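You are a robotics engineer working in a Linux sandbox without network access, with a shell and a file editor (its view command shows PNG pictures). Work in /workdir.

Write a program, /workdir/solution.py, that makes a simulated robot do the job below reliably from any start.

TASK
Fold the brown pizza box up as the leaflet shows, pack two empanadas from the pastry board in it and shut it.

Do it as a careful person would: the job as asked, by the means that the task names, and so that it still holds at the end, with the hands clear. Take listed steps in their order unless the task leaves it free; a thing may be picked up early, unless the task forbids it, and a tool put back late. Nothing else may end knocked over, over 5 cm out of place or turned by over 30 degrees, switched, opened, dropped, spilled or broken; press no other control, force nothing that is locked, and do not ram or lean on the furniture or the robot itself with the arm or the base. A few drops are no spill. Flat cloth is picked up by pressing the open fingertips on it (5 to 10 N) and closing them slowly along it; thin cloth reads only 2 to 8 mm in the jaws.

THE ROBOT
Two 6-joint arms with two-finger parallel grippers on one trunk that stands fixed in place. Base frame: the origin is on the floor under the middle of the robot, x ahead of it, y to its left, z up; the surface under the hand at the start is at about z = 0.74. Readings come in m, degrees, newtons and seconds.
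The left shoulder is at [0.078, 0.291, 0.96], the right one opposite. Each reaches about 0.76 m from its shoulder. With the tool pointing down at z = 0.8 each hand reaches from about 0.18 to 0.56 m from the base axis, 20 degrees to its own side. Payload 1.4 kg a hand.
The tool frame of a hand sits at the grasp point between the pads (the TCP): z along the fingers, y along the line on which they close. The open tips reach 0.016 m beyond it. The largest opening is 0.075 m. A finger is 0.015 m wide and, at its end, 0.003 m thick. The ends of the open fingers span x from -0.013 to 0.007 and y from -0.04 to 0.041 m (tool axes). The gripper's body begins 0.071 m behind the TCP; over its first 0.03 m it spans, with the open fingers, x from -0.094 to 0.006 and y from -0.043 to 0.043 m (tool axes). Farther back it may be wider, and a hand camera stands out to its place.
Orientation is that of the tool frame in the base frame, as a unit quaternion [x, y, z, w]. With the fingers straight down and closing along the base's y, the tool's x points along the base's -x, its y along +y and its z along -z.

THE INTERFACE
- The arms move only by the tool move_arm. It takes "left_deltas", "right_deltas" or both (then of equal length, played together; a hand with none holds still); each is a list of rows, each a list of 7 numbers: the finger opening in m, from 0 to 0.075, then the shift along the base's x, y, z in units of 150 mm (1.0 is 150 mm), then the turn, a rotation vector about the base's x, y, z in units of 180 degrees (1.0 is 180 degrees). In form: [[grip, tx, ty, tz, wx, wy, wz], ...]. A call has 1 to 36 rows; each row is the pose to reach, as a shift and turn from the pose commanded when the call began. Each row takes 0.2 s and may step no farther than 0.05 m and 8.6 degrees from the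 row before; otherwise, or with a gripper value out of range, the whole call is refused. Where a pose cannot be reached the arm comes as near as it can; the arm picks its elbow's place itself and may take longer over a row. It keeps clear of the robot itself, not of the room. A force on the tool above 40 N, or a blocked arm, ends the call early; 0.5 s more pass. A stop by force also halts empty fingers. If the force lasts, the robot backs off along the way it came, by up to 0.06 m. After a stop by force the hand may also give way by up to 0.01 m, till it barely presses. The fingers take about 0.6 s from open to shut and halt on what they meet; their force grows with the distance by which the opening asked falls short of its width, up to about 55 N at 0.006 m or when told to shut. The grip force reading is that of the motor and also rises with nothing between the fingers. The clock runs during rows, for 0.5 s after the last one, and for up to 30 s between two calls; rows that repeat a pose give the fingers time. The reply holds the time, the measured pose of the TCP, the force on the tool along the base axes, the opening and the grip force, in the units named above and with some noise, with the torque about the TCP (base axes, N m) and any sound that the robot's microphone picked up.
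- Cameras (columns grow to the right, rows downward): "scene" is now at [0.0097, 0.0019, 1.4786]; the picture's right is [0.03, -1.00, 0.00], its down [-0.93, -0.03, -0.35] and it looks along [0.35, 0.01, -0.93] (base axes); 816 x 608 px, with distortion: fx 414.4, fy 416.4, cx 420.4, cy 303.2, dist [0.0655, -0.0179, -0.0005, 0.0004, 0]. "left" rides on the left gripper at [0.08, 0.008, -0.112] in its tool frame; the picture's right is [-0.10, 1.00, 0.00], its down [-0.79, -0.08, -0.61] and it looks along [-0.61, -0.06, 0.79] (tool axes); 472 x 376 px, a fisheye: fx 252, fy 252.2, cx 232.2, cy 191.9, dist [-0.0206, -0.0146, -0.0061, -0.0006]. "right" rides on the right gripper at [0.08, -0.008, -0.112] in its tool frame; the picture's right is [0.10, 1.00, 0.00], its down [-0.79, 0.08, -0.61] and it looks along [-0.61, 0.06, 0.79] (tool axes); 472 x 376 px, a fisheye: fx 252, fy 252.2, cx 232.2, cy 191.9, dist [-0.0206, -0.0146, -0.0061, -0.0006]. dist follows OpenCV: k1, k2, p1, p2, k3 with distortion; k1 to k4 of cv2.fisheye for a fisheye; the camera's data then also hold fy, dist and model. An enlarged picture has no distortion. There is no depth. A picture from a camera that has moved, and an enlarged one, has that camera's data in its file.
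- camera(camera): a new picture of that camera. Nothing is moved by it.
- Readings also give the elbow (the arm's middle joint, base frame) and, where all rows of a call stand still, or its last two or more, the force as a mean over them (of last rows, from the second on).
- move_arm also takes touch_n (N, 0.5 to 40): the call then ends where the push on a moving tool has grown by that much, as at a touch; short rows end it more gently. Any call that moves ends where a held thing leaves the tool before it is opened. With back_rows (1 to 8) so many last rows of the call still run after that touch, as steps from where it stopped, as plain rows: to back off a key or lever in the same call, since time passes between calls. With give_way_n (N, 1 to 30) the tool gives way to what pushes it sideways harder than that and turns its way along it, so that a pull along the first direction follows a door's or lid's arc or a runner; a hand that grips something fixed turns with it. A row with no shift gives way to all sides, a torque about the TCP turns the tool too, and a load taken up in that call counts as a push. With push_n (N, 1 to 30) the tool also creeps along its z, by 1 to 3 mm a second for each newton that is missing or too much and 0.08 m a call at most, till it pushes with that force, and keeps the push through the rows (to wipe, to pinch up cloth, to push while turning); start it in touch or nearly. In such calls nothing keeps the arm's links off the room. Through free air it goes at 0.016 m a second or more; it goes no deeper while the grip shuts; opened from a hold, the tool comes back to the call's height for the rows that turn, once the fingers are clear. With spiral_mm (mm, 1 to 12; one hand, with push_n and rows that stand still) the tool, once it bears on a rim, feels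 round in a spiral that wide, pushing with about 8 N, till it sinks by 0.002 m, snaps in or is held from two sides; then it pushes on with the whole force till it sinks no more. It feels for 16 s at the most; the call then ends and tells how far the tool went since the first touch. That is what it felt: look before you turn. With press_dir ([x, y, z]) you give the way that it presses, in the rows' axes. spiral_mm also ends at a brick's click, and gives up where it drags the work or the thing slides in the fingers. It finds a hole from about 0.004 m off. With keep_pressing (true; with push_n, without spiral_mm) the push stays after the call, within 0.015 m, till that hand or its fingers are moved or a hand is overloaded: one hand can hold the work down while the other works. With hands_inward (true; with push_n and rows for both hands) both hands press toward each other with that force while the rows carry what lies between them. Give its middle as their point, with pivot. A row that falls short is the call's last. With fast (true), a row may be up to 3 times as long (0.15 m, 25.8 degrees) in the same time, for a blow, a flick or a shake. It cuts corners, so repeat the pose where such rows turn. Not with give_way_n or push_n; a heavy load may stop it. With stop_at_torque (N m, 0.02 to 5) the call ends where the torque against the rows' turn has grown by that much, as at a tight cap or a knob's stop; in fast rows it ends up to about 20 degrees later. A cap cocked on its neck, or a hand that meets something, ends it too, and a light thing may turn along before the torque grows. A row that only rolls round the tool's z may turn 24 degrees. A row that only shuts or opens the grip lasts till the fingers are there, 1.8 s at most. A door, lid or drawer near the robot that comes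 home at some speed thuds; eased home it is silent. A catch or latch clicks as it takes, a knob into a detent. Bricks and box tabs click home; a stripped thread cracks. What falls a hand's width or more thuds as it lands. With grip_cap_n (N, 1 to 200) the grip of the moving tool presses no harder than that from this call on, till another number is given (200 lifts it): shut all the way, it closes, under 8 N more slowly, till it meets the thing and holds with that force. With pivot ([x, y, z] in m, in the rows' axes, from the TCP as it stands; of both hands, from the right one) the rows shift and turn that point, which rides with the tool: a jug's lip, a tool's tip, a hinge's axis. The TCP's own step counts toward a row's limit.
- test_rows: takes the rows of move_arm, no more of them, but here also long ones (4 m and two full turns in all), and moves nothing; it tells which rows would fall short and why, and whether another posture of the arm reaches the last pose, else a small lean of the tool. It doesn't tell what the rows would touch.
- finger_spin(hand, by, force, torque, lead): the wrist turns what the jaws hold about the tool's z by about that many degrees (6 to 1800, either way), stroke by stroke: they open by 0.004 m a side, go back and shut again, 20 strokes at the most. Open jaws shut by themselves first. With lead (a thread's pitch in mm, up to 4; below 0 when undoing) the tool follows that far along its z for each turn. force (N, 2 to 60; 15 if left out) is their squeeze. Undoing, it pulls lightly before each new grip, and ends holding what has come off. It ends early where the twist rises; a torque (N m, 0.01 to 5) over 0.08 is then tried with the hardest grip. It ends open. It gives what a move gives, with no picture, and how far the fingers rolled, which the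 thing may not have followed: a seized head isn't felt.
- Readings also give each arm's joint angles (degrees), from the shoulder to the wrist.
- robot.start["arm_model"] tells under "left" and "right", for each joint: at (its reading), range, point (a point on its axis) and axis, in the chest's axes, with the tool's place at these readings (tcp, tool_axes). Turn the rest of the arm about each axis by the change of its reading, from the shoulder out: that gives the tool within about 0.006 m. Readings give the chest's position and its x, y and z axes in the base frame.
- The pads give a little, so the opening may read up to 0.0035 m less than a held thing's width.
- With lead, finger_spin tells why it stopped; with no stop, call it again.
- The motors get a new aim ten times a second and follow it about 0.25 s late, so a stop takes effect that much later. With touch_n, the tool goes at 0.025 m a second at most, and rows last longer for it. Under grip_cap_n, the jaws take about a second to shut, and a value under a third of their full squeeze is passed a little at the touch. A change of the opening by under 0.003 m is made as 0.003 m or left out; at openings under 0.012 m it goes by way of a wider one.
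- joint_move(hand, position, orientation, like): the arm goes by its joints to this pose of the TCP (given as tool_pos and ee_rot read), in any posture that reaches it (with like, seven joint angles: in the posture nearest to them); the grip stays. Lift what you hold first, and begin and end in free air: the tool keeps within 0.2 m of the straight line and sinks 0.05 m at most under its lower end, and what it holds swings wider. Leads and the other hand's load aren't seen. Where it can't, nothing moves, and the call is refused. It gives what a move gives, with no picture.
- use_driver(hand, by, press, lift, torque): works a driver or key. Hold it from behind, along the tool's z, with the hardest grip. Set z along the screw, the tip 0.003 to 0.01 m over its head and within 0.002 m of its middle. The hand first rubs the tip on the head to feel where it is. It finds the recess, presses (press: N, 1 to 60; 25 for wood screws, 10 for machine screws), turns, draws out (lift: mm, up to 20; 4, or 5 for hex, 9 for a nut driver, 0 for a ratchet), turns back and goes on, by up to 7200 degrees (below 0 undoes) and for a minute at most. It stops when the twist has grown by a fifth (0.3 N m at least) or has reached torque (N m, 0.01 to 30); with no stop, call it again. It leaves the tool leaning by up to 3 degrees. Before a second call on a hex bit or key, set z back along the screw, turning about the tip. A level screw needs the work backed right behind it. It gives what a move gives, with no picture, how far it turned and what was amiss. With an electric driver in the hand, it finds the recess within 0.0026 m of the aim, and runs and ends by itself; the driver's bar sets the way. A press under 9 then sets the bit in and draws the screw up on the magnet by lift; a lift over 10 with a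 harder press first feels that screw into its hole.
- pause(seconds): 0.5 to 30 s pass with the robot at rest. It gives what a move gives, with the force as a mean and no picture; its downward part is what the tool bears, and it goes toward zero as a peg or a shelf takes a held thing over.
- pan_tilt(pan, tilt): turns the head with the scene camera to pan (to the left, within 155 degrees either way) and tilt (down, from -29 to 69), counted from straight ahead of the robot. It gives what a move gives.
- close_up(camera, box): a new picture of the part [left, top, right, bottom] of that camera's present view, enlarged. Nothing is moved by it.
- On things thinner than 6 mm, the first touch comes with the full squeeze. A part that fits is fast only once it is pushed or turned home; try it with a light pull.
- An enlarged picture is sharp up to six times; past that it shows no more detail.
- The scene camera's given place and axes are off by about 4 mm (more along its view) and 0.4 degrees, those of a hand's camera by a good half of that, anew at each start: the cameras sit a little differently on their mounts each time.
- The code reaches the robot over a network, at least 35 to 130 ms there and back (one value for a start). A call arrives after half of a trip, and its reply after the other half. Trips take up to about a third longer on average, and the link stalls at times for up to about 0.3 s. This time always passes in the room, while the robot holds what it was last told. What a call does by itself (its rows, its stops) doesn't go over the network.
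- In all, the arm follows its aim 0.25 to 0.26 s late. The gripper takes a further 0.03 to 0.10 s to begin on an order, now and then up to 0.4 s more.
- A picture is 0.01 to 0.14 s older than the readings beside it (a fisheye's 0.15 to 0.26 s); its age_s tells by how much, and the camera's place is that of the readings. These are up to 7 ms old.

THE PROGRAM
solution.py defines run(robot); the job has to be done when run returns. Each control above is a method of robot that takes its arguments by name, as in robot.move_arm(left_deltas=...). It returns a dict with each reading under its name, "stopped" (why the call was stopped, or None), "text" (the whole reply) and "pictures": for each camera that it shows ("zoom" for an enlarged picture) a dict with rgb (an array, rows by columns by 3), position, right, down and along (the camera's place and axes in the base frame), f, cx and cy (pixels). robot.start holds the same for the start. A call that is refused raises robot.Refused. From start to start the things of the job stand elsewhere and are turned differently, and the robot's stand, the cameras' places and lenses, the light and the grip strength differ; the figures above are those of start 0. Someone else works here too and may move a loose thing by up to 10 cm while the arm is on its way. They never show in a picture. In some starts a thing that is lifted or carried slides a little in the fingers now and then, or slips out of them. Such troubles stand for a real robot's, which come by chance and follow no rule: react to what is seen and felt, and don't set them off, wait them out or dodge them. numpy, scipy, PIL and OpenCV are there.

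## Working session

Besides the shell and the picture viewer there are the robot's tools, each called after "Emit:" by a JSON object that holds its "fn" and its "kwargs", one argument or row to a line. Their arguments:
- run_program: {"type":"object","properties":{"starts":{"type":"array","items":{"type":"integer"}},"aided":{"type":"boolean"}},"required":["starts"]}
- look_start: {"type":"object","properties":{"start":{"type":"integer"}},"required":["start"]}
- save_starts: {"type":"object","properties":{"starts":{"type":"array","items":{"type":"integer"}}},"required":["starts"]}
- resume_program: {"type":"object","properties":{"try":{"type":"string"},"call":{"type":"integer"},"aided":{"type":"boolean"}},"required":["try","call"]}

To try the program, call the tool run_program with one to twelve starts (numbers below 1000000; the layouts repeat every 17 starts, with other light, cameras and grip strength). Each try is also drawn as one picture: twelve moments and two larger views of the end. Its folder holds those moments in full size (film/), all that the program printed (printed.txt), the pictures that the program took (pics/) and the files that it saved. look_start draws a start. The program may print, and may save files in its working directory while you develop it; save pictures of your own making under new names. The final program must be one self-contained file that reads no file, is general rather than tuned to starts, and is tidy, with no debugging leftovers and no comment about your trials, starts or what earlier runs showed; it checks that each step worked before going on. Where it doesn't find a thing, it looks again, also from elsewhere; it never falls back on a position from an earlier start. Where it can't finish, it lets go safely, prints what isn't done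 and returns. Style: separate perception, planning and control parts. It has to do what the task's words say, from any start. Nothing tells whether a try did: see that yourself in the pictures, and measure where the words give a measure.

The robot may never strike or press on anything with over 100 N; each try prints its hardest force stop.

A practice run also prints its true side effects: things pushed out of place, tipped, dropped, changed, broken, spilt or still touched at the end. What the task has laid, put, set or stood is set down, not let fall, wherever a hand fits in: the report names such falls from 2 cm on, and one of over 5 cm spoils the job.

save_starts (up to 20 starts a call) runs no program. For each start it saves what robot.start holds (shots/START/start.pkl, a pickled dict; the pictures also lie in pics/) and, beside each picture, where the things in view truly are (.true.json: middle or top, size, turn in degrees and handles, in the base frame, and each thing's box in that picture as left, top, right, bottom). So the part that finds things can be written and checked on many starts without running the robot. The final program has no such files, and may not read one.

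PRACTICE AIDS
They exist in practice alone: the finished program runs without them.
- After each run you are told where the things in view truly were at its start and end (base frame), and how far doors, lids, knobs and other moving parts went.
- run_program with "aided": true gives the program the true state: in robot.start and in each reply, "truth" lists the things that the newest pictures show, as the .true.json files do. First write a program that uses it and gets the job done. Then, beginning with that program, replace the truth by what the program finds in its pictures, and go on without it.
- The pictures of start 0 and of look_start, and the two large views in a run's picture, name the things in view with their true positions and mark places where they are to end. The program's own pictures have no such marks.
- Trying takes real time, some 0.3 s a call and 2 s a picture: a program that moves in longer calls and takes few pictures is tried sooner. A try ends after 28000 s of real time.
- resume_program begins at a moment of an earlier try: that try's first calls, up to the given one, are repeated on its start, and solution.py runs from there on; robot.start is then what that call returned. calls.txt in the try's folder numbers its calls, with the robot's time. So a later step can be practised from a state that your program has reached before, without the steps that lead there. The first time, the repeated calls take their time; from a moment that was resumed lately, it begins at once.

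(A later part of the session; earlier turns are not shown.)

```bash
cd /workdir; cat dev/hooks.py dev/env.py; ls runs/081_start50 runs/081_start50/film runs/081_start50/views | tr '\n' ' '
```

```text
# ================================ DEV HOOKS ================================
import pickle as _pickle, time as _time, os as _os, traceback as _tb
np.set_printoptions(precision=1, suppress=True, linewidth=200)
DEV = dict(truth=False, stop=None, resume=None, views=True)
DEV.update(DEV_OPTIONS)
_S = dict(n=0, clock=0.0, truth={}, tbox=None, cpu=_time.process_time(), things=[], offset=None)
_NAMES = {"left side": "near side", "right side": "far side", "left front ear": "near front ear", "right front ear": "far front ear",
          "left back ear": "near back ear", "right back ear": "far back ear", "left lid wing": "near wing", "right lid wing": "far wing",
          "lid flap": "flap"}
_SHORT = {"near side": "NS", "far side": "FS", "near front ear": "NFE", "far front ear": "FFE", "near back ear": "NBE", "far back ear": "FBE",
          "near wing": "NW", "far wing": "FW", "flap": "FL", "front wall": "W", "wall top": "WT", "inner wall": "IW", "back wall": "BW", "lid": "L"}


def note(*a):
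    with open("log.txt", "a") as f:
        print(_S["n"], f"{_S['clock']:.0f}s", " ".join(map(str, a)).replace("array", "").replace("np.float64", ""), file=f)


def _take_truth(reply):
    _S["clock"] = reply.get("clock", _S["clock"])
    fresh = {}
    for t in reply.get("truth", []) or []:
        name = t["name"].replace("brown pizza box", "").strip()
        if t["name"] == "brown pizza box":
            _S["tbox"] = np.array([1000 * t["centre"][0], 1000 * t["centre"][1], t["yaw"], t.get("tilt", 0)])
        elif "now" in t and t["name"].startswith("brown pizza box"):
            fresh[_NAMES.get(name, name)] = t["now"]
    if reply.get("truth"):
        _S["truth"].update(fresh)
        _S["fresh"] = fresh
        _S["things"] = [t for t in reply["truth"] if not t["name"].startswith("brown pizza box")]


_call = Bot.call


def _dev_call(self, name, **arguments):
    cpu = _time.process_time() - _S["cpu"]
    if cpu > 4:
        note(f"cpu {cpu:.1f}")
    reply = _call(self, name, **arguments)
    _S["n"] += 1
    _take_truth(reply)
    for line in reply["text"].splitlines():
        if line.startswith("heard") or "short" in line:
            note("TEXT", line[:200])
    _S["cpu"] = _time.process_time()
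    return reply


Bot.call = _dev_call


def _angles(angles):
    return " ".join(f"{_SHORT[k]}={v:.0f}" for k, v in sorted(angles.items()) if k in _SHORT and abs(v) > 0.45)


def _place():
    return "" if _S["tbox"] is None else f"|{_S['tbox'][0]:.0f},{_S['tbox'][1]:.0f},{_S['tbox'][2]:.0f}" + (f" tilt{_S['tbox'][3]}" if _S["tbox"][3] else "")


def note_move(bot, stroke):
    arm = bot.arms[stroke.hand]
    aim, pose = arm.aim, arm.pose
    note("  ", type(stroke).__name__, stroke.hand[0], "tip", stroke.box.local(pose.tcp + pose.axes @ TIP), "goal",
         np.round(stroke.box.local(aim.tcp + aim.axes @ TIP)).astype(int), "F", np.round(aim.wrench[:3] @ stroke.box.axes).astype(int),
         f"R{arm.force:.0f} o{arm.opening:.0f}", _angles({k: v for k, v in _S.get("fresh", {}).items() if abs(v - _S.get("shown", {}).get(k, 0)) > 0.6}), _place())
    _S["shown"] = {**_S.get("shown", {}), **{k: v for k, v in _S.get("fresh", {}).items() if abs(v - _S.get("shown", {}).get(k, 0)) > 0.6}}


class _Pickler(_pickle.Pickler):
    def persistent_id(self, obj):
        if isinstance(obj, type) and globals().get(obj.__name__) is obj:
            return obj.__name__
        if obj is not None and obj is _S.get("robot"):
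            return "ROBOT"


class _Unpickler(_pickle.Unpickler):
    def persistent_load(self, name):
        return _S.get("robot") if name == "ROBOT" else globals()[name]


def _dump(obj, path):
    with open(path, "wb") as f:
        _Pickler(f, 4).dump(obj)


def _load(path):
    with open(path, "rb") as f:
        return _Unpickler(f).load()


class _Stop(BaseException):
    pass


def note_step(job, step):
    note("STEP", step.what, "box", job.box.place, _angles(job.box.angles), "TRUE", _angles(_S["truth"]), _place())
    if DEV["views"]:
        _dump((job, {k: v for k, v in _S.items() if k != "robot"}), f"ck_{_S['n']}.pkl")
    if DEV["stop"] and DEV["stop"] in step.what:
        raise _Stop()


def note_look(job, tag, box, watch):
    fresh = _S.get("fresh", {})
    errors = " ".join(f"{_SHORT[k]}:{box.angles[k]:.0f}/{fresh[k]:.0f}" + "!" * int(abs(box.angles[k] - fresh[k]) > 5) if k in fresh else f"{_SHORT[k]}:{box.angles[k]:.0f}/?"
                      for k in (watch or {}))
    note(tag.upper(), box.place, errors, "" if _S["tbox"] is None else f"err{box.place - _S['tbox'][:3]}")
    if DEV["truth"] and (tag == "look" or watch):
        box.angles.update({k: v for k, v in _S["truth"].items() if k in (watch or {})})
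        box._frames = None


def note_view(eyes, tag, view, box, watch=None, guess=None):
    if DEV["views"]:
        v = copy.copy(view)
        v.rgb, v.hidden = cv2.imencode('.png', view.rgb, [cv2.IMWRITE_PNG_COMPRESSION, 1])[1], (np.packbits(view.hidden), view.hidden.shape)
        _os.makedirs("views", exist_ok=True)
        _dump(dict(tag=tag, view=v, box=box, watch=watch, guess=guess, truth=dict(_S["truth"]), fresh=dict(_S.get("fresh", {})), tbox=_S["tbox"],
                   things=_S["things"], n=_S["n"]), f"views/{_S['n']:03d}.pkl")


def note_food(found):
    true = [(np.round(1000 * np.array(t["centre"])), round(t["yaw"] % 180)) for t in _S["things"] if t["name"] == "empanada"]
    note("empanadas", [(e.middle, e.foot, round(e.yaw)) for e in found], "TRUE", true)


Stroke.__repr__ = lambda self: f"{type(self).__name__}({self.hand}, {self.camera:.0f}, {self.lean})"
_relocate = Job.relocate


def _dev_relocate(self):
    if DEV["stop"] == "relocate":
        _dump((self, {k: v for k, v in _S.items() if k != "robot"}), f"ck_{_S['n']}.pkl")
        raise _Stop()
    return _relocate(self)


Job.relocate = _dev_relocate
_run = run


def run(robot):
    _S["robot"] = robot
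    _take_truth(robot.start)
    try:
        if DEV["resume"]:
            job, state = _load(DEV["resume"])
            _S.update(state)
            fresh = Job.__new__(Job)
            if DEV.get("steps", True):
                names = [s.what for s in job.steps]
                job.steps = [s for s in make_steps() if s.what in names]
            for arm in job.bot.arms.values():
                arm.read(robot.start)
            exec(DEV.get("do", ""), globals(), dict(job=job))
            try:
                job.work()
            except GiveUp as reason:
                note("GAVE UP", reason)
                print("gave up", reason)
        else:
            _run(robot)
        note("END", "TRUE", _angles(_S["truth"]), _place())
    except _Stop:
        note("STOPPED")
    except Exception:
        note("CRASH", _tb.format_exc())
        print("CRASH", _tb.format_exc()[-400:])
import sys,os,pickle,json,time,numpy as np
sys.path.insert(0,'/workdir/dev'); import build
os.makedirs('/tmp/env',exist_ok=True); os.chdir('/tmp/env')
exec(compile(build.dev(dict(views=False)),'solution.py','exec'))
def start_of(st): return pickle.load(open(f'/workdir/shots/{st}/start.pkl','rb'))
class Free:
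    def clear_of(s,*a): return True
    def on_table(s,*a): return True
def all_needs():
    needs,angles=[],{}
    for step in make_steps():
        needs+=[(step.what[:26]+f' {i}',step.teams,{**angles,**stage}) for i,stage in enumerate(step.stages)]
        angles={**angles,**step.result}
    return needs
def why(P,stroke,spare):
    arm,keys=P.arms[stroke.hand],stroke.keys(); out=[]
    aims=[stroke.hover(),*keys] if type(stroke).hover is not Stroke.hover else keys
    for i,aim in enumerate(aims):
        q=arm.chain.joints(aim.tcp,aim.axes); qp=arm.pushing(q,aim.wrench)
        for tag,qq,m in (('q',q,4+2*spare),('qp',qp,2+2*spare)):
            room=np.degrees(np.minimum(qq-arm.chain.limits[:,0],arm.chain.limits[:,1]-qq))
            if room.min()<m: out.append(f'k{i}:{tag}j{room.argmin()}={room.min():.0f}')
        sh=Shape(arm.chain.linkage(q),aim.opening); sp=Shape(arm.chain.linkage(qp),aim.opening)
        if min(sh.shelf_gap,sp.shelf_gap)<8*spare: out.append(f'k{i}:shelf={min(sh.shelf_gap,sp.shelf_gap):.0f}')
        if not P.surroundings.clear_of(sh.hand,8+6*spare,stroke.at_food): out.append(f'k{i}:things')
        if not P.surroundings.on_table(sh.hand,5*spare): out.append(f'k{i}:offtable')
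        b=aim.box or stroke.box
        if b.distance(sh.above_tips,stroke.touches)<0.8:
            out.append(f'k{i}:card '+','.join(f'{n}={b.distance(sh.above_tips,[m for m in PANELS if m!=n]):.1f}' for n in PANELS if n not in stroke.touches and b.distance(sh.above_tips,[m for m in PANELS if m!=n])<0.8))
    return out
def explain(P,teams,spare,n=3):
    for team in teams:
        ok=[]
        for role in team:
            role=sorted(role,key=lambda s:s.cost); good=[s for s in role if P.shapes(s,spare)]; ok.append(good)
            print('    role',type(role[0]).__name__,role[0].hand,len(good),'of',len(role))
            if not good:
                for s in role[:n]: print('       ',s,why(P,s,spare))
        if len(ok)==2 and all(ok):
            res=[]
            for a in ok[0][:8]:
                for b in ok[1][:8]:
                    f,s=P.shapes(a,spare),P.shapes(b,spare)
                    g=[round(min(p.gap(q) for p,q in zip(x,y))) for x,y in itertools.zip_longest(f,s,fillvalue=s[-1])]; res.append((min(g),g,a,b))
            print('       best gap',max(res,key=lambda r:r[0]))
import glob
from PIL import Image, ImageDraw
def load_view(path):
    d=_load(path); v=d['view']; run=os.path.dirname(os.path.dirname(path))
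    calls=[int(l.split()[0]) for l in open(run+'/calls.txt') if 'camera' in l or 'close_up' in l]
    fs=sorted((f for f in glob.glob(f"{run}/pics/*.png") if '/000_' not in f),key=lambda f:int(os.path.basename(f).split('_')[0]))
    v.rgb=np.array(Image.open(fs[calls.index(d['n'])]).convert('RGB')) if v.rgb is None else cv2.imdecode(v.rgb,1)
    bits,shape=v.hidden; v.hidden=np.unpackbits(bits)[:shape[0]*shape[1]].reshape(shape); return d
def views(pattern,tag=''):
    for p in sorted(glob.glob(f'/workdir/runs/{pattern}/views/*.pkl')):
        d=_load(p)
        if d['tag'].startswith(tag): d=load_view(p); d['path']=p; d['name']=p.split('/')[3][4:]+':'+str(d['n']); yield d
def bright(rgb):
    a=rgb.astype(float); g=min(2.5,max(1,235/np.percentile(a,99))); return (255*np.clip(a*g/255,0,1)**0.85).astype('u1')
def overlay(view,box,colour=(0,255,0),img=None,k=1):
    if img is None:
        img=bright(view.rgb); img[view.hidden>0]=img[view.hidden>0]*0.7+(0,0,60); img=cv2.resize(img,None,fx=k,fy=k,interpolation=cv2.INTER_CUBIC)
    for c in box.corners().values():
        rim=np.vstack([np.linspace(a,b,5) for a,b in zip(c,np.roll(c,-1,0))])
        cv2.polylines(img,[np.round(((view.project(rim)+.5)*k-.5)*8).astype(np.int32)],True,colour,1,cv2.LINE_AA,shift=3)
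    return img
def sheet(imgs,cols,W,path='/workdir/pics/s.png'):
    H=int(W*imgs[0][1].shape[0]/imgs[0][1].shape[1]); S=Image.new('RGB',(W*cols,H*((len(imgs)+cols-1)//cols)))
    for i,(name,im) in enumerate(imgs):
        im=Image.fromarray(np.ascontiguousarray(im)); k=min(W/im.width,H/im.height); im=im.resize((int(im.width*k),int(im.height*k)),Image.LANCZOS)
        ImageDraw.Draw(im).text((3,3),str(name),fill='yellow'); S.paste(im,(i%cols*W,i//cols*H))
    S.save(path)
runs/081_start50: calls.txt ck_1001.pkl ck_1032.pkl ck_1055.pkl ck_1086.pkl ck_1117.pkl ck_130.pkl ck_148.pkl ck_197.pkl ck_211.pkl ck_258.pkl ck_302.pkl ck_329.pkl ck_356.pkl ck_400.pkl ck_419.pkl ck_438.pkl ck_456.pkl ck_474.pkl ck_492.pkl ck_551.pkl ck_569.pkl ck_591.pkl ck_613.pkl ck_629.pkl ck_649.pkl ck_667.pkl ck_685.pkl ck_707.pkl ck_733.pkl ck_751.pkl ck_790.pkl ck_797.pkl ck_837.pkl ck_844.pkl ck_884.pkl ck_907.pkl ck_930.pkl ck_978.pkl film film.png log.txt pics printed.txt solution.py views  runs/081_start50/film: 00_0s.png 01_64s.png 02_114s.png 03_187s.png 04_291s.png 05_463s.png 06_604s.png 07_777s.png 08_955s.png 09_1090s.png 10_1221s.png 11_1471s.png  runs/081_start50/views: 007.pkl 008.pkl 009.pkl 014.pkl 029.pkl 030.pkl 035.pkl 040.pkl 045.pkl 048.pkl 051.pkl 056.pkl 059.pkl 062.pkl 065.pkl 072.pkl 083.pkl 088.pkl 093.pkl 098.pkl 1001.pkl 1004.pkl 1007.pkl 103.pkl 1032.pkl 1035.pkl 1040.pkl 1055.pkl 1058.pkl 1061.pkl 108.pkl 1086.pkl 1089.pkl 1092.pkl 111.pkl 1117.pkl 1120.pkl 1125.pkl 114.pkl 1140.pkl 117.pkl 124.pkl 133.pkl 148.pkl 153.pkl 158.pkl 197.pkl 200.pkl 211.pkl 214.pkl 219.pkl 258.pkl 259.pkl 260.pkl 263.pkl 274.pkl 275.pkl 278.pkl 283.pkl 302.pkl 305.pkl 310.pkl 329.pkl 332.pkl 337.pkl 356.pkl 357.pkl 358.pkl 361.pkl 372.pkl 373.pkl 376.pkl 381.pkl 400.pkl 403.pkl 408.pkl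 419.pkl 422.pkl 427.pkl 438.pkl 441.pkl 456.pkl 459.pkl 474.pkl 477.pkl 492.pkl 495.pkl 501.pkl 550.pkl 551.pkl 554.pkl 569.pkl 572.pkl 591.pkl 594.pkl 613.pkl 616.pkl 629.pkl 632.pkl 649.pkl 652.pkl 667.pkl 670.pkl 685.pkl 688.pkl 707.pkl 710.pkl 729.pkl 732.pkl 733.pkl 736.pkl 751.pkl 756.pkl 761.pkl 790.pkl 793.pkl 796.pkl 797.pkl 800.pkl 821.pkl 836.pkl 837.pkl 840.pkl 843.pkl 844.pkl 847.pkl 868.pkl 883.pkl 884.pkl 887.pkl 892.pkl 907.pkl 910.pkl 915.pkl 930.pkl 931.pkl 932.pkl 935.pkl 946.pkl 947.pkl 950.pkl 953.pkl 978.pkl 981.pkl 986.pkl 
```

```bash
cd /workdir; python3 dev/lg.py 081_start50 880 1040 | cut -c1-260
```

```text
== 081_start50
880 Place r [-33.2 3.8 72.3] > [-32 5 76] F [0 0 0] R5 o54 |374,131,-3
883 LOOK [365.7 123.2 -2.4] err[-8.3 -7.8 0.6]
884 empanadas [(([391 , 128.9]), (743.0), 83), (([329.3, 135.5]), (743.0), 98)] TRUE [(([403., 135., 758]), 86), (([339., 135., 758]), 88)]
884 STEP shut the lid box [365.7 123.2 -2.4] BW=30 FBE=88 FFE=88 FS=90 FW=48 FL=92 W=89 IW=95 L=-1 NBE=88 NFE=88 NS=90 NW=52 WT=84 TRUE BW=30 FBE=86 FFE=90 FS=89 FW=48 FL=92 W=89 IW=91 L=-1 NBE=
884 strokes (LidPush(left, 180, [0 10]), Chock(right, 180, [0 -25]))
887 GLANCE RIGHT [365.9 124.2 -2.1] err[-8.1 -6.8 0.9]
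889 Chock r [-5.2 -86.5 29.7] > [0 -82 32] F [0 0 0] R9 o0 |374,131,-3
892 GLANCE LEFT [361.9 121.7 -3.1] err[-12.1 -9.3 -0.1]
894 LidPush l [-0.3 259.4 63.4] > [0 258 63] F [0 0 0] R3 o0 |374,131,-3
896 LidPush l [2.7 78 162.4] > [0 80 162] F [0 -1 0] R5 o0 BW=84 FBE=89 L=8 |372,126,-3
898 LidPush l [-0.2 7.4 137.5] > [0 7 139] F [0 -1 -2] R4 o0 BW=91 FBE=90 L=35 |372,126,-3
900 LidPush l [1.3 178.8 200.1] > [0 177 199] F [0 0 0] R8 o0 FBE=86 L=13 |372,126,-3
907 LOOK [364.6 123.3 -2.8] BW:42/42 L:16/13 NW:50/52 FW:56/48! err[-7.4 -2.7 0.2]
907 STEP shut the lid box [364.6 123.3 -2.8] BW=42 FBE=88 FFE=88 FS=90 FW=48 FL=92 W=89 IW=95 L=13 NBE=88 NFE=88 NS=90 NW=52 WT=84 TRUE BW=42 FBE=86 FFE=90 FS=89 FW=48 FL=92 W=89 IW=91 L=13 NBE=
907 strokes (LidPush(left, 180, [0 10]), Chock(right, 180, [0 -25]))
910 GLANCE RIGHT [365.1 119.3 -2.7] err[-6.9 -6.7 0.3]
912 Chock r [-7.1 -88.5 29.8] > [0 -82 32] F [0 0 0] R8 o0 BW=42 |372,126,-3
915 GLANCE LEFT [360.6 116.3 -3.8] err[-11.4 -9.7 -0.8]
917 LidPush l [-0.3 205.2 126.3] > [0 204 126] F [0 0 0] R3 o0 |372,126,-3
919 LidPush l [2.7 76.7 163.4] > [0 80 162] F [0 -1 0] R5 o0 BW=77 FBE=88 L=20 |372,126,-3
921 LidPush l [-0.3 6.6 137.1] > [0 7 139] F [0 -1 -2] R4 o0 BW=91 L=38 NBE=90 |372,126,-3
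923 LidPush l [1.7 178.4 199.2] > [0 177 199] F [0 0 0] R8 o0 FBE=86 L=15 NBE=86 |372,126,-3
930 LOOK [364.3 120 -2.9] BW:42/44 L:18/15 NW:52/52 FW:48/48 err[-7.7 -6 0.1]
930 STEP shut the lid box [364.3 120 -2.9] BW=44 FBE=88 FFE=88 FS=90 FW=48 FL=92 W=89 IW=95 L=15 NBE=88 NFE=88 NS=90 NW=52 WT=84 TRUE BW=44 FBE=86 FFE=90 FS=89 FW=48 FL=92 W=89 IW=91 L=15 NBE=86
931 LOOK [364.3 117.5 -3] err[-7.7 -8.5 -0]
932 empanadas [(([328.1, 131.2]), (743.0), 100), (([389.5, 130.1]), (743.0), 94)] TRUE [(([401., 130., 758]), 86), (([338., 130., 758]), 87)]
932 relocation (Tow(right, 180, [-10 0]),) [400 60 25] spare 1 serves 3 of 3
935 GLANCE RIGHT [364 118.8 -2.4] err[-8 -7.2 0.6]
937 Tow r [2.6 -70.9 25.7] > [0 -73 24] F [0 0 0] R3 o30 BW=44 |372,126,-3
939 Tow r [2.3 -71.1 23.1] > [0 -73 24] F [0 0 0] R3 o10 BW=43 |372,129,-3
941 Tow r [68.4 -119.3 21.6] > [72 -122 24] F [0 0 0] R11 o10 |402,71,25
943 Tow r [69.2 -121.4 84.6] > [72 -122 85] F [0 0 0] R4 o30 |402,71,25
946 LOOK [393.3 64.9 25.2] err[-8.7 -6.1 0.2]
947 empanadas [(([361.2, 50.7]), (743.0), 114), (([415.1, 78.7]), (743.0), 111)] TRUE [(([426., 87., 758]), 113), (([370., 58., 758]), 115)]
947 strokes (Clamp(left, 250, [14 12]), Clamp(right, 110, [-22 -12]))
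950 GLANCE LEFT [390.8 62.9 24.5] err[-11.2 -8.1 -0.5]
953 GLANCE RIGHT [395.3 68.9 24.4] err[-6.7 -2.1 -0.6]
955 Clamp l [116.1 139 129.3] > [116 139 130] F [0 0 0] R2 o0 |402,71,25
955 Clamp r [-110.9 142 134.7] > [-115 138 130] F [0 0 0] R4 o0 |402,71,25
957 Clamp l [39 143.4 133.8] > [79 138 130] F [-7 0 0] R9 o0 BW=38 L=13 |399,70,28
957 Clamp r [-40.4 135.4 150.7] > [-79 138 130] F [7 0 0] R9 o0 |399,70,28
959 Clamp l [35 91.2 148.7] > [79 88 141] F [-7 -1 0] R9 o0 |398,70,28
959 Clamp r [-24.6 85.4 173.7] > [-79 88 141] F [7 -1 0] R9 o0 |398,70,28
961 Clamp l [33.4 42.6 138] > [79 38 134] F [-7 -1 0] R8 o0 |398,70,28
961 Clamp r [-26.7 35 164.2] > [-79 38 134] F [7 -1 0] R8 o0 |398,70,28
963 Clamp l [32.5 4.6 114.9] > [79 0 114] F [-7 0 0] R10 o0 |398,70,28
963 Clamp r [-25.2 -3.8 143.6] > [-79 0 114] F [7 0 0] R8 o0 |398,70,28
965 Clamp l [34.3 -4 102.4] > [79 -9 102] F [-7 -1 -1] R10 o0 |398,70,28
965 Clamp r [-24.4 -12.8 135.8] > [-79 -9 102] F [7 -1 -1] R4 o0 |398,70,28
967 Clamp l [33.1 -10.5 88.4] > [79 -16 90] F [-7 -1 -1] R9 o0 |398,70,28
967 Clamp r [-23.4 -20.3 124.9] > [-79 -16 90] F [7 -1 -1] R4 o0 |398,70,28
969 Clamp l [37.9 -16.6 75] > [79 -22 76] F [-6 0 -1] R10 o0 |398,70,28
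969 Clamp r [-30.7 -24.4 105.1] > [-79 -22 76] F [6 0 -1] R4 o0 |398,70,28
971 Clamp l [51.7 -25.8 57.1] > [79 -26 59] F [-3 0 -1] R3 o0 |398,70,28
971 Clamp r [-52.2 -25.9 73.4] > [-79 -26 59] F [3 0 -1] R4 o0 |398,70,28
973 Clamp l [96.8 -27.5 121.4] > [95 -26 119] F [0 0 0] R3 o0 |398,70,28
973 Clamp r [-96.6 -27.6 115.3] > [-95 -26 119] F [0 0 0] R6 o0 |398,70,28
978 LOOK [390.2 62.3 27.7] BW:25/38! L:29/13! NW:54/52 FW:46/48 err[-7.8 -7.7 -0.3]
978 STEP shut the lid box [390.2 62.3 27.7] BW=38 FBE=88 FFE=88 FS=90 FW=48 FL=92 W=89 IW=95 L=13 NBE=88 NFE=88 NS=90 NW=52 WT=84 TRUE BW=38 FBE=86 FFE=90 FS=89 FW=48 FL=92 W=89 IW=92 L=13 NBE=8
978 strokes (LidPush(left, 180, [0 10]), Chock(right, 180, [0 -25]))
981 GLANCE RIGHT [388.7 58.8 28.9] err[-9.3 -11.2 0.9]
983 Chock r [3.8 -82.6 35.5] > [0 -82 32] F [0 0 0] R16 o0 |398,70,28
986 GLANCE LEFT [388.3 59.8 28.1] err[-9.7 -10.2 0.1]
988 LidPush l [0.2 211.9 120.6] > [0 212 119] F [0 0 0] R3 o0 |398,70,28
990 LidPush l [2.7 76.1 164] > [0 80 162] F [0 -1 0] R8 o0 BW=75 FBE=88 L=21 |398,69,28
992 LidPush l [2.8 5.2 137.4] > [0 7 139] F [0 -1 -2] R9 o0 BW=91 FBE=90 L=37 |399,69,28
994 LidPush l [1.1 177.3 200.1] > [0 177 199] F [0 0 0] R4 o0 FBE=86 L=16 |399,69,28
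1001 LOOK [390.5 62.2 27.3] BW:35/45! L:28/16! NW:58/52! FW:48/48 err[-8.5 -6.8 -0.7]
1001 STEP shut the lid box [390.5 62.2 27.3] BW=45 FBE=88 FFE=88 FS=90 FW=48 FL=92 W=89 IW=95 L=16 NBE=88 NFE=88 NS=90 NW=52 WT=84 TRUE BW=45 FBE=86 FFE=90 FS=89 FW=48 FL=92 W=89 IW=92 L=16 NBE=8
1001 strokes (Clamp(left, 250, [14 24]), Clamp(right, 110, [-22 -24]))
1004 GLANCE LEFT [390 58.4 28.2] err[-9 -10.6 0.2]
1007 GLANCE RIGHT [394.6 65.1 27.7] err[-4.4 -3.9 -0.3]
1009 Clamp l [116.3 134.5 132.5] > [116 134 131] F [0 0 0] R3 o0 BW=45 |399,69,28
1009 Clamp r [-113.2 135.9 136.9] > [-115 134 131] F [0 0 0] R4 o0 |399,69,28
1011 Clamp l [42.4 138.7 131.4] > [79 134 131] F [-7 0 0] R8 o0 BW=40 L=15 |383,60,40
1011 Clamp r [-43.3 128.4 152.7] > [-79 134 131] F [7 0 0] R8 o0 |383,60,40
1013 Clamp l [39.9 88.6 145.2] > [79 85 141] F [-7 -1 0] R7 o0 |383,60,40
1013 Clamp r [-27 76.9 171.9] > [-79 85 141] F [7 -1 0] R8 o0 |383,60,40
1015 Clamp l [37.9 40.5 134.3] > [79 36 134] F [-7 -1 0] R8 o0 |383,60,40
1015 Clamp r [-27.7 27.6 162] > [-79 36 134] F [7 -1 0] R8 o0 |383,60,40
1017 Clamp l [37 6 111.2] > [79 0 114] F [-7 0 0] R8 o0 |383,60,40
1017 Clamp r [-27.5 -10.2 144.2] > [-79 0 114] F [7 0 0] R3 o0 |383,60,40
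1019 Clamp l [35.8 -3.3 99.7] > [79 -9 102] F [-7 -1 -1] R8 o0 |383,60,40
1019 Clamp r [-27.7 -18.5 131.8] > [-79 -9 102] F [7 -1 -1] R5 o0 |383,60,40
1021 Clamp l [35.1 -9.7 86.7] > [79 -16 90] F [-7 -1 -1] R8 o0 |383,60,40
1021 Clamp r [-27.8 -24.6 120.2] > [-79 -16 90] F [7 -1 -1] R3 o0 |383,60,40
1023 Clamp l [40.9 -16.6 73.6] > [79 -22 76] F [-6 0 -1] R8 o0 |383,60,40
1023 Clamp r [-34.2 -29.1 99.4] > [-79 -22 76] F [6 0 -1] R3 o0 |383,60,40
1025 Clamp l [53.2 -21.2 53.5] > [79 -26 59] F [-3 0 -1] R3 o0 |383,60,40
1025 Clamp r [-52.6 -29.6 71.3] > [-79 -26 59] F [3 0 -1] R4 o0 |383,60,40
1027 Clamp l [96.8 -26.5 120] > [95 -26 119] F [0 0 0] R4 o0 |383,60,40
1027 Clamp r [-97.3 -27.6 115.6] > [-95 -26 119] F [0 0 0] R5 o0 |383,60,40
1032 LOOK [366.9 60.8 40.1] BW:41/40 L:19/15 NW:58/52! FW:66/48! err[-16.1 0.8 0.1]
1032 STEP shut the lid box [366.9 60.8 40.1] BW=40 FBE=88 FFE=88 FS=90 FW=48 FL=92 W=89 IW=95 L=15 NBE=88 NFE=88 NS=90 NW=52 WT=84 TRUE BW=40 FBE=86 FFE=90 FS=89 FW=48 FL=92 W=89 IW=92 L=15 NBE=8
1032 strokes (LidPush(left, 180, [0 10]), Chock(right, 180, [-15 -25]))
1035 GLANCE RIGHT [375.1 49.2 40.7] err[-7.9 -10.8 0.7]
1037 Chock r [2.8 -82.5 35.9] > [0 -82 32] F [0 0 0] R10 o0 |383,60,40
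1040 GLANCE LEFT [373.4 48.8 39.4] err[-9.6 -11.2 -0.6]
```

```bash
cd /workdir
python3 dev/lg.py 081_start50 520 551 | cut -c1-200; python3 dev/lg.py 081_start41 | cut -c1-200 | tail -22; grep -h -B3 -A3 "STOP" runs/081_start{36,39,44,45}/log.txt | grep -A4 -B3 -i "force" | cut -c1-200 | head -50
```

```text
== 081_start50
521 FrontWall r [3.3 -63.9 48.5] > [0 -70 52] F [0 2 -4] R6 o52 FFE=95 NFE=93 WT=67 |386,169,-4
523 FrontWall r [2.9 -64.7 36.8] > [0 -68 43] F [0 1 -5] R7 o52 FS=89 NS=89 WT=86 |386,169,-4
525 FrontWall r [2.7 -64.3 29] > [0 -66 33] F [0 -1 -5] R12 o46 FFE=93 FS=90 IW=24 NFE=92 NS=90 WT=98 |386,169,-4
527 FrontWall r [2.3 -67.9 20.2] > [0 -65 23] F [0 -3 -4] R7 o36 FFE=92 IW=46 NFE=91 |386,169,-4
529 FrontWall r [2 -66.6 14.8] > [0 -68 14] F [0 -4 -1] R9 o26 FFE=91 W=90 IW=58 NFE=90 |386,169,-4
531 FrontWall r [2.4 -71.8 15.2] > [0 -73 14] F [0 -2 1] R10 o9 FFE=90 FS=88 IW=110 NS=89 WT=70 |386,169,-4
533 FrontWall r [2 -71.4 16] > [0 -74 15] F [0 -2 -3] R8 o10 W=91 IW=105 WT=75 |386,169,-4
535 TEXT heard: click, click
535 FrontWall r [1.1 -70.3 15.2] > [0 -75 15] F [0 -2 -12] R16 o11 IW=100 WT=80 |386,169,-4
537 FrontWall r [0.9 -70.2 15.1] > [0 -76 16] F [0 -2 -18] R22 o13 FS=89 IW=97 WT=84 |386,169,-4
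539 STOP stopped in row 2 (right hand): the force on the tool passed its limit at 55 N (the readings are from after the stop); the commanded pose is now the measured one
539 SETBACK fold the front wall over and click its tabs in stopped in row 2 (right hand): the force on the tool passed its limit at 55 N (the readings are from after the stop); the commanded pos
543 PIN left [1.2 2.5 0.8]
548 PIN right [-4.1 -1.2 -7.8]
550 LOOK [374.7 156.4 -4.9] W:90/? WT:83/? IW:106/? err[-8.3 -7.6 0.1]
551 empanadas [(([325.8, -195.2]), (754.0), 111), (([405.3, -143.7]), (754.0), 126)] TRUE [(([333., -188., 769]), 117), (([410., -136., 769]), 129)]
551 STEP bend the lid's far wing up box [374.7 156.4 -4.9] FBE=88 FFE=88 FS=90 W=89 IW=95 NBE=88 NFE=88 NS=90 WT=84 TRUE FBE=86 FFE=90 FS=89 W=89 IW=95 NBE=86 NFE=90 NS=89 WT=84 |383,164,-5
551 strokes (FirstLift(left, 90, [0 0]),)
 RELOC@7[415 120 15]
136 raise far side: FirstLiftL FS:20/10!;
154 raise far side: SweepL+HoldR FS:83/82 FFE:-0/? FBE:-0/-1;
203 raise near side: FirstLiftL NS:21/14!;
220 raise near side: SweepR+HoldL NS:82/82 NFE:-12/? NBE:-12/-12;
263 fold near back ear in: EarFoldL+HoldR NBE:89/88 NS:78/77;
290 fold near front ear in: EarFoldR+HoldL NFE:92/? NS:73/73;
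317 fold far back ear in: EarFoldL+HoldR FBE:88/87 FS:76/?;
344 fold far front ear in: RELOC@346[385 210 -5] EarFoldL+HoldR FFE:88/? FS:76/?;
388 straighten far side: StraightenL+HoldR FS:83/?;
407 straighten near side: StraightenR+HoldL NS:83/82;
426 straighten near side: StraightenR+HoldL NS:82/82;
445 fold front wall over a: FirstLiftL IW:12/3!;
461 fold front wall over a: FirstLiftL IW:9/4!;
479 fold front wall over a: FirstLiftL IW:13/5!;
497 fold front wall over a: RELOC@501[400 120 -5] FrontWallR+HoldL W:64/? WT:6/? IW:6/?;
607 fold front wall over a: FrontWallR+HoldL W:15/? WT:21/? IW:28/?;
690 fold front wall over a: FrontWallR+HoldL W:18/? WT:16/? IW:32/?;
777 fold front wall over a: FrontWallR+HoldL W:16/? WT:24/? IW:26/?;
862 fold front wall over a: FrontWallR+HoldL W:16/? WT:36/? IW:16/?;
949 fold front wall over a: FrontWallR+HoldL W:14/? WT:10/? IW:45/?;
1034 fold front wall over a: FrontWallR+HoldL W:21/? WT:31/? IW:15/?; END@1121 TRUE BW=2 FBE=81 FFE=88 FS=81 W=19 IW=8 NBE=87 NFE=91 NS=82 WT=44 |402,117,-5
553 752s TEXT heard: click, click
553 752s    FrontWall r tip [  2.4 -70.9  16.7] goal [  0 -75  15] F [  0  -2 -12] R14 o11 IW=100 WT=80 |404,89,-5
555 754s    FrontWall r tip [  2.4 -71.3  17.2] goal [  0 -76  16] F [  0  -2 -18] R20 o13 IW=98 NS=89 WT=82 |404,89,-5
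557 754s STOP stopped in row 2 (right hand): the force on the tool passed its limit at 57 N (the readings are from after the stop); the commanded pose is now the measured one
557 754s SETBACK fold the front wall over and click its tabs in stopped in row 2 (right hand): the force on the tool passed its limit at 57 N (the readings are from after the stop); the commanded pose
561 761s PIN left [-3.9  0.7 -3.4]
566 768s PIN right [-2.3 -1.  -3.1]
--
782 1045s    RaiseLid l tip [-78.6 185.4  91. ] goal [-79 185  93] F [0 0 1] R7 o4 BW=28 L=5 |392,122,4 tilt1.0
--
632 843s TEXT heard: click, click
632 843s    FrontWall r tip [  1.4 -72.3  12.4] goal [  0 -75  15] F [  0  -2 -12] R15 o11 IW=100 WT=80 |426,100,-5
634 845s    FrontWall r tip [  1.5 -73.1  12.8] goal [  0 -76  16] F [  0  -2 -18] R20 o14 IW=98 WT=82 |426,100,-5
636 846s STOP stopped in row 2 (right hand): the force on the tool passed its limit at 53 N (the readings are from after the stop); the commanded pose is now the measured one
636 846s SETBACK fold the front wall over and click its tabs in stopped in row 2 (right hand): the force on the tool passed its limit at 53 N (the readings are from after the stop); the commanded pose
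637 846s TEXT left hand would fall short: row 5, 6, 7, 8, 9, 10 (row 5: the arm would meet the other arm; short by 0.016 m and 0.0 degrees; no clear posture reaches the last pose from here; it does wi
641 852s PIN left [-1.5 -0.4 -6.5]
--
584 785s TEXT heard: click, click
584 785s    FrontWall r tip [  0.4 -72.6  12. ] goal [  0 -75  15] F [  0  -2 -12] R14 o11 IW=100 WT=80 |355,125,5
586 787s    FrontWall r tip [  0.4 -73.4  12.1] goal [  0 -76  16] F [  0  -2 -18] R20 o13 IW=99 WT=81 |355,125,5
588 788s STOP stopped in row 2 (right hand): the force on the tool passed its limit at 52 N (the readings are from after the stop); the commanded pose is now the measured one
588 788s SETBACK fold the front wall over and click its tabs in stopped in row 2 (right hand): the force on the tool passed its limit at 52 N (the readings are from after the stop); the commanded pose
589 788s TEXT left hand would fall short: row 5, 6, 7, 8, 9, 10 (row 5: the arm would meet the other arm; short by 0.004 m and 0.0 degrees; no clear posture reaches the last pose from here; it does wi
593 794s PIN left [-2.5  1.  -3.7]
--
814 1074s    RaiseLid l tip [-77.8 187.6  93. ] goal [-79 185  93] F [0 0 1] R8 o4 BW=25 FS=89 W=90 IW=94 L=6 NFE=91 NS=89 WT=85 |365,76,-5 tilt2.0
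--
503 663s TEXT heard: click, click
503 663s    FrontWall r tip [  0.5 -70.7  17.7] goal [  0 -75  15] F [  0  -2 -12] R18 o11 IW=98 WT=82 |391,89,5
505 665s    FrontWall r tip [  0.8 -71.2  18. ] goal [  0 -76  16] F [  0  -2 -18] R23 o13 IW=92 WT=89 |391,89,5
507 666s STOP stopped in row 2 (right hand): the force on the tool passed its limit at 66 N (the readings are from after the stop); the commanded pose is now the measured one
507 666s SETBACK fold the front wall over and click its tabs in stopped in row 2 (right hand): the force on the tool passed its limit at 66 N (the readings are from after the stop); the commanded pose
511 672s PIN left [-3.2  2.4 -3.6]
516 680s PIN right [-0.9 -1.1 -2.3]
--
790 1058s    RaiseLid l tip [-78.9 189.   90.4] goal [-79 185  93] F [0 0 1] R9 o4 BW=25 L=5 |380,71,6 tilt2.0
```

```bash
cd /workdir; python3 dev/lg.py 081_start41 497 690 | cut -c1-170 | awk 'NR<62'
```

```text
== 081_start41
497 GLANCE LEFT [388 211 -5] IW:13/5! err[-2 6 0]
497 STEP fold the front wall over and click its tabs in box [388 211 -5] FBE=87 FFE=88 FS=82 IW=5 NBE=88 NFE=91 NS=82 TRUE FBE=86 FFE=89 FS=82 IW=5 NBE=87 NFE=90 NS=82 WT
500 LOOK [388.8 210 -5.1] err[-1.2 5 -0.1]
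501 empanadas [(([372.4, -176]), (754.0), 95), (([461.2, -145.8]), (754.0), 104)] TRUE [(([460., -153., 769]), 113), (([371., -180., 769]), 101)]
501 relocation (Tow(left, 90, [-8.1 0]),) [400 120 -5] spare 1 serves 11 of 13
504 GLANCE LEFT [388.5 211 -5] err[-1.5 6 0]
506 Tow l [-80.2 -1.6 27.8] > [-85 0 24] F [0 0 0] R4 o30 |390,205,-5
508 Tow l [-80.1 -1.7 26.4] > [-85 0 24] F [0 0 0] R4 o3 NS=81 |396,204,-5
510 Tow l [-63.9 -86.1 27.4] > [-65 -90 24] F [0 0 0] R7 o3 |403,120,-4
512 Tow l [-64 -87.9 86.2] > [-65 -90 85] F [0 0 0] R5 o30 |403,120,-4
515 LOOK [401.6 125.9 -4.4] err[-1.4 5.9 -0.4]
516 empanadas [(([372.5, -175.8]), (754.0), 95), (([461.1, -145.3]), (754.0), 104)] TRUE [(([460., -153., 769]), 113), (([371., -180., 769]), 101)]
516 strokes (FrontWall(right, 180, [-25 0]), Hold(left, 135, [0 25]))
519 GLANCE LEFT [400.3 125.1 -4.2] err[-2.7 5.1 -0.2]
521 Hold l [2.7 94.8 3.8] > [0 95 3] F [0 0 -22] R26 o0 |403,120,-4
524 GLANCE RIGHT [400.9 125.4 -3.8] err[-2.1 5.4 0.2]
526 FrontWall r [0.3 -180.9 8.2] > [0 -182 9] F [0 0 0] R3 o0 |403,120,-4
530 FrontWall r [-5.9 -170.1 -1.1] > [0 -171 0] F [0 5 0] R12 o0 |403,120,-4
532 FrontWall r [-5.9 -163.5 28] > [0 -158 35] F [0 4 -1] R7 o0 BW=1 W=8 IW=13 WT=10 |403,120,-4 tilt1.0
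534 FrontWall r [-6.6 -152.3 52.7] > [0 -135 61] F [0 3 -1] R12 o0 BW=4 W=14 IW=18 WT=15 |403,120,-4 tilt4.0
536 FrontWall r [-3.8 -87.8 75.7] > [0 -83 79] F [0 2 -1] R12 o0 W=73 IW=15 WT=13 |403,120,-4
538 FrontWall r [-2.8 -65.1 77.2] > [0 -68 81] F [0 3 -1] R13 o0 BW=1 FFE=92 W=91 IW=13 NFE=92 WT=12 |403,120,-4 tilt1.0
540 FrontWall r [-3.2 -66.2 69.5] > [0 -66 72] F [0 3 -2] R6 o20 FFE=116 FS=81 W=93 IW=20 NFE=113 NS=81 WT=21 |403,120,-4
542 FrontWall r [-1.1 -67.5 60.9] > [0 -68 63] F [0 3 -3] R7 o40 FFE=127 W=94 IW=22 NFE=121 NS=79 WT=40 |403,120,-4
544 FrontWall r [-1.3 -66 51.6] > [0 -70 52] F [0 2 -4] R10 o52 FFE=130 FS=80 WT=56 |403,120,-4
546 FrontWall r [-1.7 -66 50.7] > [0 -68 43] F [0 1 -5] R12 o52 FFE=127 IW=23 NFE=122 |403,120,-4
548 FrontWall r [-0.8 -62.6 50] > [0 -66 33] F [0 -1 -5] R17 o46 FFE=124 IW=24 NS=80 WT=57 |403,120,-4
550 FrontWall r [-0.7 -57 48.7] > [0 -65 23] F [0 -3 -4] R18 o36 IW=26 NFE=123 NS=81 |403,120,-4
552 FrontWall r [-0.5 -53.6 47.3] > [0 -68 14] F [0 -4 -1] R20 o26 FS=82 NS=82 WT=59 |403,120,-4
554 FrontWall r [2.9 -56.3 46.9] > [0 -73 14] F [0 -2 1] R16 o0 FFE=116 FS=83 W=92 IW=20 NFE=117 NS=83 WT=65 |403,120,-4
556 FrontWall r [4.2 -58 45.7] > [0 -74 15] F [0 -2 -3] R16 o0 FFE=114 FS=88 W=90 IW=20 NFE=114 NS=88 WT=75 |403,120,-4
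558 FrontWall r [2.8 -68.7 44] > [0 -75 15] F [0 -2 -12] R24 o0 FFE=96 FS=91 W=76 IW=22 NFE=97 NS=91 WT=89 |403,120,-4
560 FrontWall r [2 -70 40.2] > [0 -76 16] F [0 -2 -18] R28 o0 FFE=94 IW=25 NFE=95 WT=88 |403,120,-4
562 FrontWall r [2.1 -75.4 41.4] > [0 -73 14] F [0 0 0] R10 o34 FFE=98 W=84 IW=23 NFE=100 NS=92 WT=88 |403,120,-4
564 FrontWall r [4.2 -66.9 42.9] > [0 -73 27] F [0 0 0] R5 o25 FFE=92 FS=88 W=89 IW=20 NFE=94 NS=88 WT=83 |403,120,-4
566 FrontWall r [4.5 -71.7 47.3] > [0 -73 27] F [0 -2 0] R3 o0 FFE=91 FS=87 W=86 IW=13 NFE=92 NS=86 WT=78 |403,120,-4
568 FrontWall r [5 -72.6 45.1] > [0 -73 18] F [0 -2 -10] R25 o0 FFE=90 FS=90 W=85 IW=12 NFE=90 NS=90 WT=94 |403,120,-4
570 hard [32.090029604224426]
571 FrontWall r [5.3 -73 41.8] > [0 -73 18] F [0 -2 -17] R31 o0 IW=10 WT=95 |403,120,-4
573 hard [37.556623916427846]
574 FrontWall r [6 -72.6 45] > [0 -73 18] F [0 -2 -23] R38 o0 NFE=90 |403,120,-4
576 FrontWall r [1.9 -87.1 48.9] > [0 -73 45] F [0 0 0] R1 o30 FFE=94 FS=84 W=84 IW=11 NFE=94 NS=84 WT=74 |403,120,-4
578 FrontWall r [4.4 -68.3 44.6] > [0 -73 14] F [0 -2 1] R16 o0 FFE=107 FS=87 W=91 NFE=108 NS=87 WT=79 |403,120,-4
580 FrontWall r [5.5 -102.3 35.7] > [0 -74 15] F [0 -2 -3] R11 o0 FFE=87 FS=85 W=39 IW=12 NFE=87 NS=85 WT=95 |403,120,-4
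582 FrontWall r [-9.7 -130.7 1.7] > [0 -75 15] F [0 -2 -12] R12 o0 FS=82 W=26 IW=18 NS=82 WT=92 |403,120,-4
584 FrontWall r [-9.6 -132.4 2.8] > [0 -76 16] F [0 -2 -18] R17 o0 W=25 IW=15 WT=100 |403,120,-4
586 FrontWall r [-8.4 -100.6 19.9] > [0 -73 14] F [0 0 0] R6 o34 FFE=105 W=92 IW=12 NFE=105 WT=56 |403,120,-4
588 FrontWall r [-7.9 -96.1 20.1] > [0 -73 27] F [0 0 0] R4 o23 FFE=98 W=91 NFE=99 |403,120,-4
590 FrontWall r [-6.3 -94.7 22] > [0 -73 27] F [0 -2 0] R5 o0 FFE=89 W=73 NFE=91 |403,120,-4 tilt1.0
592 FrontWall r [-15.1 -108.6 0.8] > [0 -73 18] F [0 -2 -10] R14 o0 W=71 |403,120,-4
594 FrontWall r [-13.1 -108.2 2.8] > [0 -73 18] F [0 -2 -17] R20 o0 |403,120,-4
596 FrontWall r [-14.1 -109.6 2] > [0 -73 18] F [0 -2 -23] R26 o0 |403,120,-4
598 FrontWall r [-17.3 -122.1 1.3] > [0 -73 2] F [0 0 0] R14 o29 W=76 |403,120,-4
600 FrontWall r [-5.9 -99.5 76.9] > [0 -73 90] F [0 0 0] R5 o74 BW=21 FFE=90 FS=81 W=85 NFE=95 NS=78 WT=53 |403,125,-5 tilt21.0
607 LOOK [401.4 127.9 -5] W:64/? WT:6/? IW:6/? err[-1.6 7.9 0]
607 STEP fold the front wall over and click its tabs in box [401.4 127.9 -5] FBE=87 FFE=88 FS=82 W=53 IW=12 NBE=88 NFE=91 NS=82 WT=53 TRUE BW=2 FBE=86 FFE=89 FS=81 W=53 I
607 strokes (FrontWall(right, 180, [-25 0]), Hold(left, 135, [0 25]))
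610 GLANCE LEFT [399.7 123.8 -5.2] err[-3.3 3.8 -0.2]
612 Hold l [3.1 95.8 4.2] > [0 95 3] F [0 0 -22] R25 o0 BW=2 FFE=89 W=52 NFE=91 |403,120,-5 tilt2.0
615 GLANCE RIGHT [401.8 126.4 -4.3] err[-1.2 6.4 0.7]
```

```bash
cd /workdir; for s in 35 36 38 39 44 45 50; do grep -A40 "strokes (FrontWall" runs/081_start$s/log.txt | grep -E "FrontWall" | sed -E 's/ +/ /g; s/^[0-9]+ [0-9]+s //; s/FrontWall r tip//; s/(FFE|NFE|FBE|NBE|FS|NS)=-?[0-9]+ //g' | awk -v s=$s 'NR==1{print s,$0} NR>=6&&NR<=11' | cut -c1-120; done
```

```text
35 strokes (FrontWall(right, 180, [-12. 0.]), Hold(left, 135, [ 0. 25.]))
 [ 2.6 -77.4 78.3] goal [ 0 -83 79] F [ 0 2 -1] R13 o0 W=78 IW=20 WT=12 |359,143,14
 [ 3.5 -59.1 80.1] goal [ 0 -68 81] F [ 0 3 -1] R15 o0 BW=1 W=91 IW=19 |359,143,14 tilt1.0
 [ 3. -64. 72.1] goal [ 0 -66 72] F [ 0 3 -2] R6 o20 IW=26 WT=20 |359,143,14
 [ 3.5 -62.1 62.3] goal [ 0 -68 63] F [ 0 3 -3] R6 o40 IW=29 WT=39 |359,143,14
 [ 3.3 -60.1 50.1] goal [ 0 -70 52] F [ 0 2 -4] R5 o52 WT=56 |359,143,14
 [ 1.7 -58.5 40.6] goal [ 0 -68 43] F [ 0 1 -5] R6 o52 IW=32 WT=67 |359,143,14
36 strokes (FrontWall(right, 180, [-12. 0.]), Hold(left, 135, [ 0. 25.]))
 [ 1.5 -82.7 78.8] goal [ 0 -83 79] F [ 0 2 -1] R12 o0 W=76 IW=16 WT=10 |404,89,-5
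 [ 2.2 -63. 80.5] goal [ 0 -68 81] F [ 0 3 -1] R13 o0 BW=1 W=91 IW=14 |404,89,-5 tilt1.0
 [ 1.7 -65.9 72.6] goal [ 0 -66 72] F [ 0 3 -2] R7 o20 IW=22 WT=19 |404,89,-5
 [ 2.1 -64.5 62. ] goal [ 0 -68 63] F [ 0 3 -3] R6 o40 W=92 IW=24 WT=41 |404,89,-5
 [ 2.7 -63.2 50. ] goal [ 0 -70 52] F [ 0 2 -4] R6 o52 WT=61 |404,89,-5
 [ 2. -62.7 45.5] goal [ 0 -68 43] F [ 0 1 -5] R8 o52 IW=26 WT=66 |404,89,-5
38 strokes (FrontWall(right, 180, [-12. 0.]), Hold(left, 135, [ 0. 25.]))
 [ -4.7 -87.2 82.8] goal [ 0 -83 79] F [ 0 2 -1] R9 o0 W=71 IW=17 WT=11 |359,83,6
 [ -1.3 -65.4 80.5] goal [ 0 -68 81] F [ 0 3 -1] R10 o0 BW=1 W=91 IW=13 WT=8 |359,83,6 tilt1.0
 [ -1.6 -66.6 73. ] goal [ 0 -66 72] F [ 0 3 -2] R7 o20 IW=20 WT=20 |359,83,6
 [ -1.1 -65.2 61.9] goal [ 0 -68 63] F [ 0 3 -3] R7 o39 IW=22 WT=43 |359,83,6
 [ -0.2 -63.9 50.4] goal [ 0 -70 52] F [ 0 2 -4] R6 o52 WT=63 |359,83,6
 [ -1. -63.4 39.2] goal [ 0 -68 43] F [ 0 1 -5] R6 o52 WT=80 |359,83,6
39 strokes (FrontWall(right, 180, [-12. 0.]), Hold(left, 135, [ 0. 25.]))
 [ 3.6 -80.5 79.4] goal [ 0 -83 79] F [ 0 2 -1] R13 o0 W=77 IW=20 WT=10 |426,100,-5
 [ 4.3 -60.8 80.8] goal [ 0 -68 81] F [ 0 3 -1] R15 o0 BW=1 W=91 IW=20 |426,100,-5 tilt1.0
 [ 2.9 -63.4 73.3] goal [ 0 -66 72] F [ 0 3 -2] R7 o19 IW=28 WT=17 |426,100,-5
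 [ 2.6 -61.1 59.1] goal [ 0 -68 63] F [ 0 3 -3] R6 o40 IW=31 WT=42 |426,100,-5
 [ 3. -60.4 47.5] goal [ 0 -70 52] F [ 0 2 -4] R6 o52 WT=59 |426,100,-5
 [ 1.9 -60.6 38.5] goal [ 0 -68 43] F [ 0 1 -5] R6 o52 IW=33 WT=69 |426,100,-5
44 strokes (FrontWall(right, 180, [-12. 0.]), Hold(left, 135, [ 0. 25.]))
 [ 1.7 -82.5 77.2] goal [ 0 -83 79] F [ 0 2 -1] R11 o0 W=74 IW=15 WT=17 |355,125,5
 [ 2.2 -61.8 78.4] goal [ 0 -68 81] F [ 0 3 -1] R14 o0 BW=1 W=90 IW=13 WT=16 |355,125,5 tilt1.0
 [ 2. -64.5 71.6] goal [ 0 -66 72] F [ 0 3 -2] R6 o20 W=92 IW=19 WT=24 |355,125,5
 [ 2.1 -63.6 60.2] goal [ 0 -68 63] F [ 0 3 -3] R6 o40 W=92 IW=21 WT=44 |355,125,5
 [ 2.3 -63.5 51.4] goal [ 0 -70 52] F [ 0 2 -4] R7 o52 IW=26 WT=54 |355,125,5
 [ 1.4 -63. 46. ] goal [ 0 -68 43] F [ 0 1 -5] R10 o52 IW=34 WT=55 |355,125,5
45 strokes (FrontWall(right, 180, [-12. 0.]), Hold(left, 135, [ 0. 25.]))
 [ 0.2 -80.6 75.1] goal [ 0 -83 79] F [ 0 2 -1] R12 o0 W=77 IW=21 WT=8 |391,89,5
 [ 0.7 -62.1 75.1] goal [ 0 -68 81] F [ 0 3 -1] R13 o0 W=91 WT=9 |391,89,5 tilt1.0
 [ 0.3 -66.3 69.4] goal [ 0 -66 72] F [ 0 3 -2] R7 o19 IW=30 WT=16 |391,89,5
 [ 0.5 -67.2 60.1] goal [ 0 -68 63] F [ 0 3 -3] R6 o39 IW=31 WT=37 |391,89,5
 [ 1. -66.2 49.6] goal [ 0 -70 52] F [ 0 2 -4] R6 o52 WT=56 |391,89,5
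 [ 0.4 -66. 39.2] goal [ 0 -68 43] F [ 0 1 -5] R8 o52 WT=74 |391,89,5
50 strokes (FrontWall(right, 180, [-25. 0.]), Hold(left, 135, [ 0. 25.]))
 [ 2.8 -83. 77.4] goal [ 0 -83 79] F [ 0 2 -1] R13 o0 W=75 IW=15 WT=15 |386,169,-4
 [ 3.6 -62.4 78.5] goal [ 0 -68 81] F [ 0 3 -1] R14 o0 BW=1 W=91 IW=13 WT=14 |386,169,-4 tilt1.0
 [ 3.1 -66.3 71.7] goal [ 0 -66 72] F [ 0 3 -2] R7 o19 IW=20 WT=23 |386,169,-4
 [ 3.8 -64.8 57.9] goal [ 0 -68 63] F [ 0 3 -3] R6 o40 IW=22 WT=51 |386,169,-4
 [ 3.3 -63.9 48.5] goal [ 0 -70 52] F [ 0 2 -4] R6 o52 WT=67 |386,169,-4
 [ 2.9 -64.7 36.8] goal [ 0 -68 43] F [ 0 1 -5] R7 o52 WT=86 |386,169,-4
```

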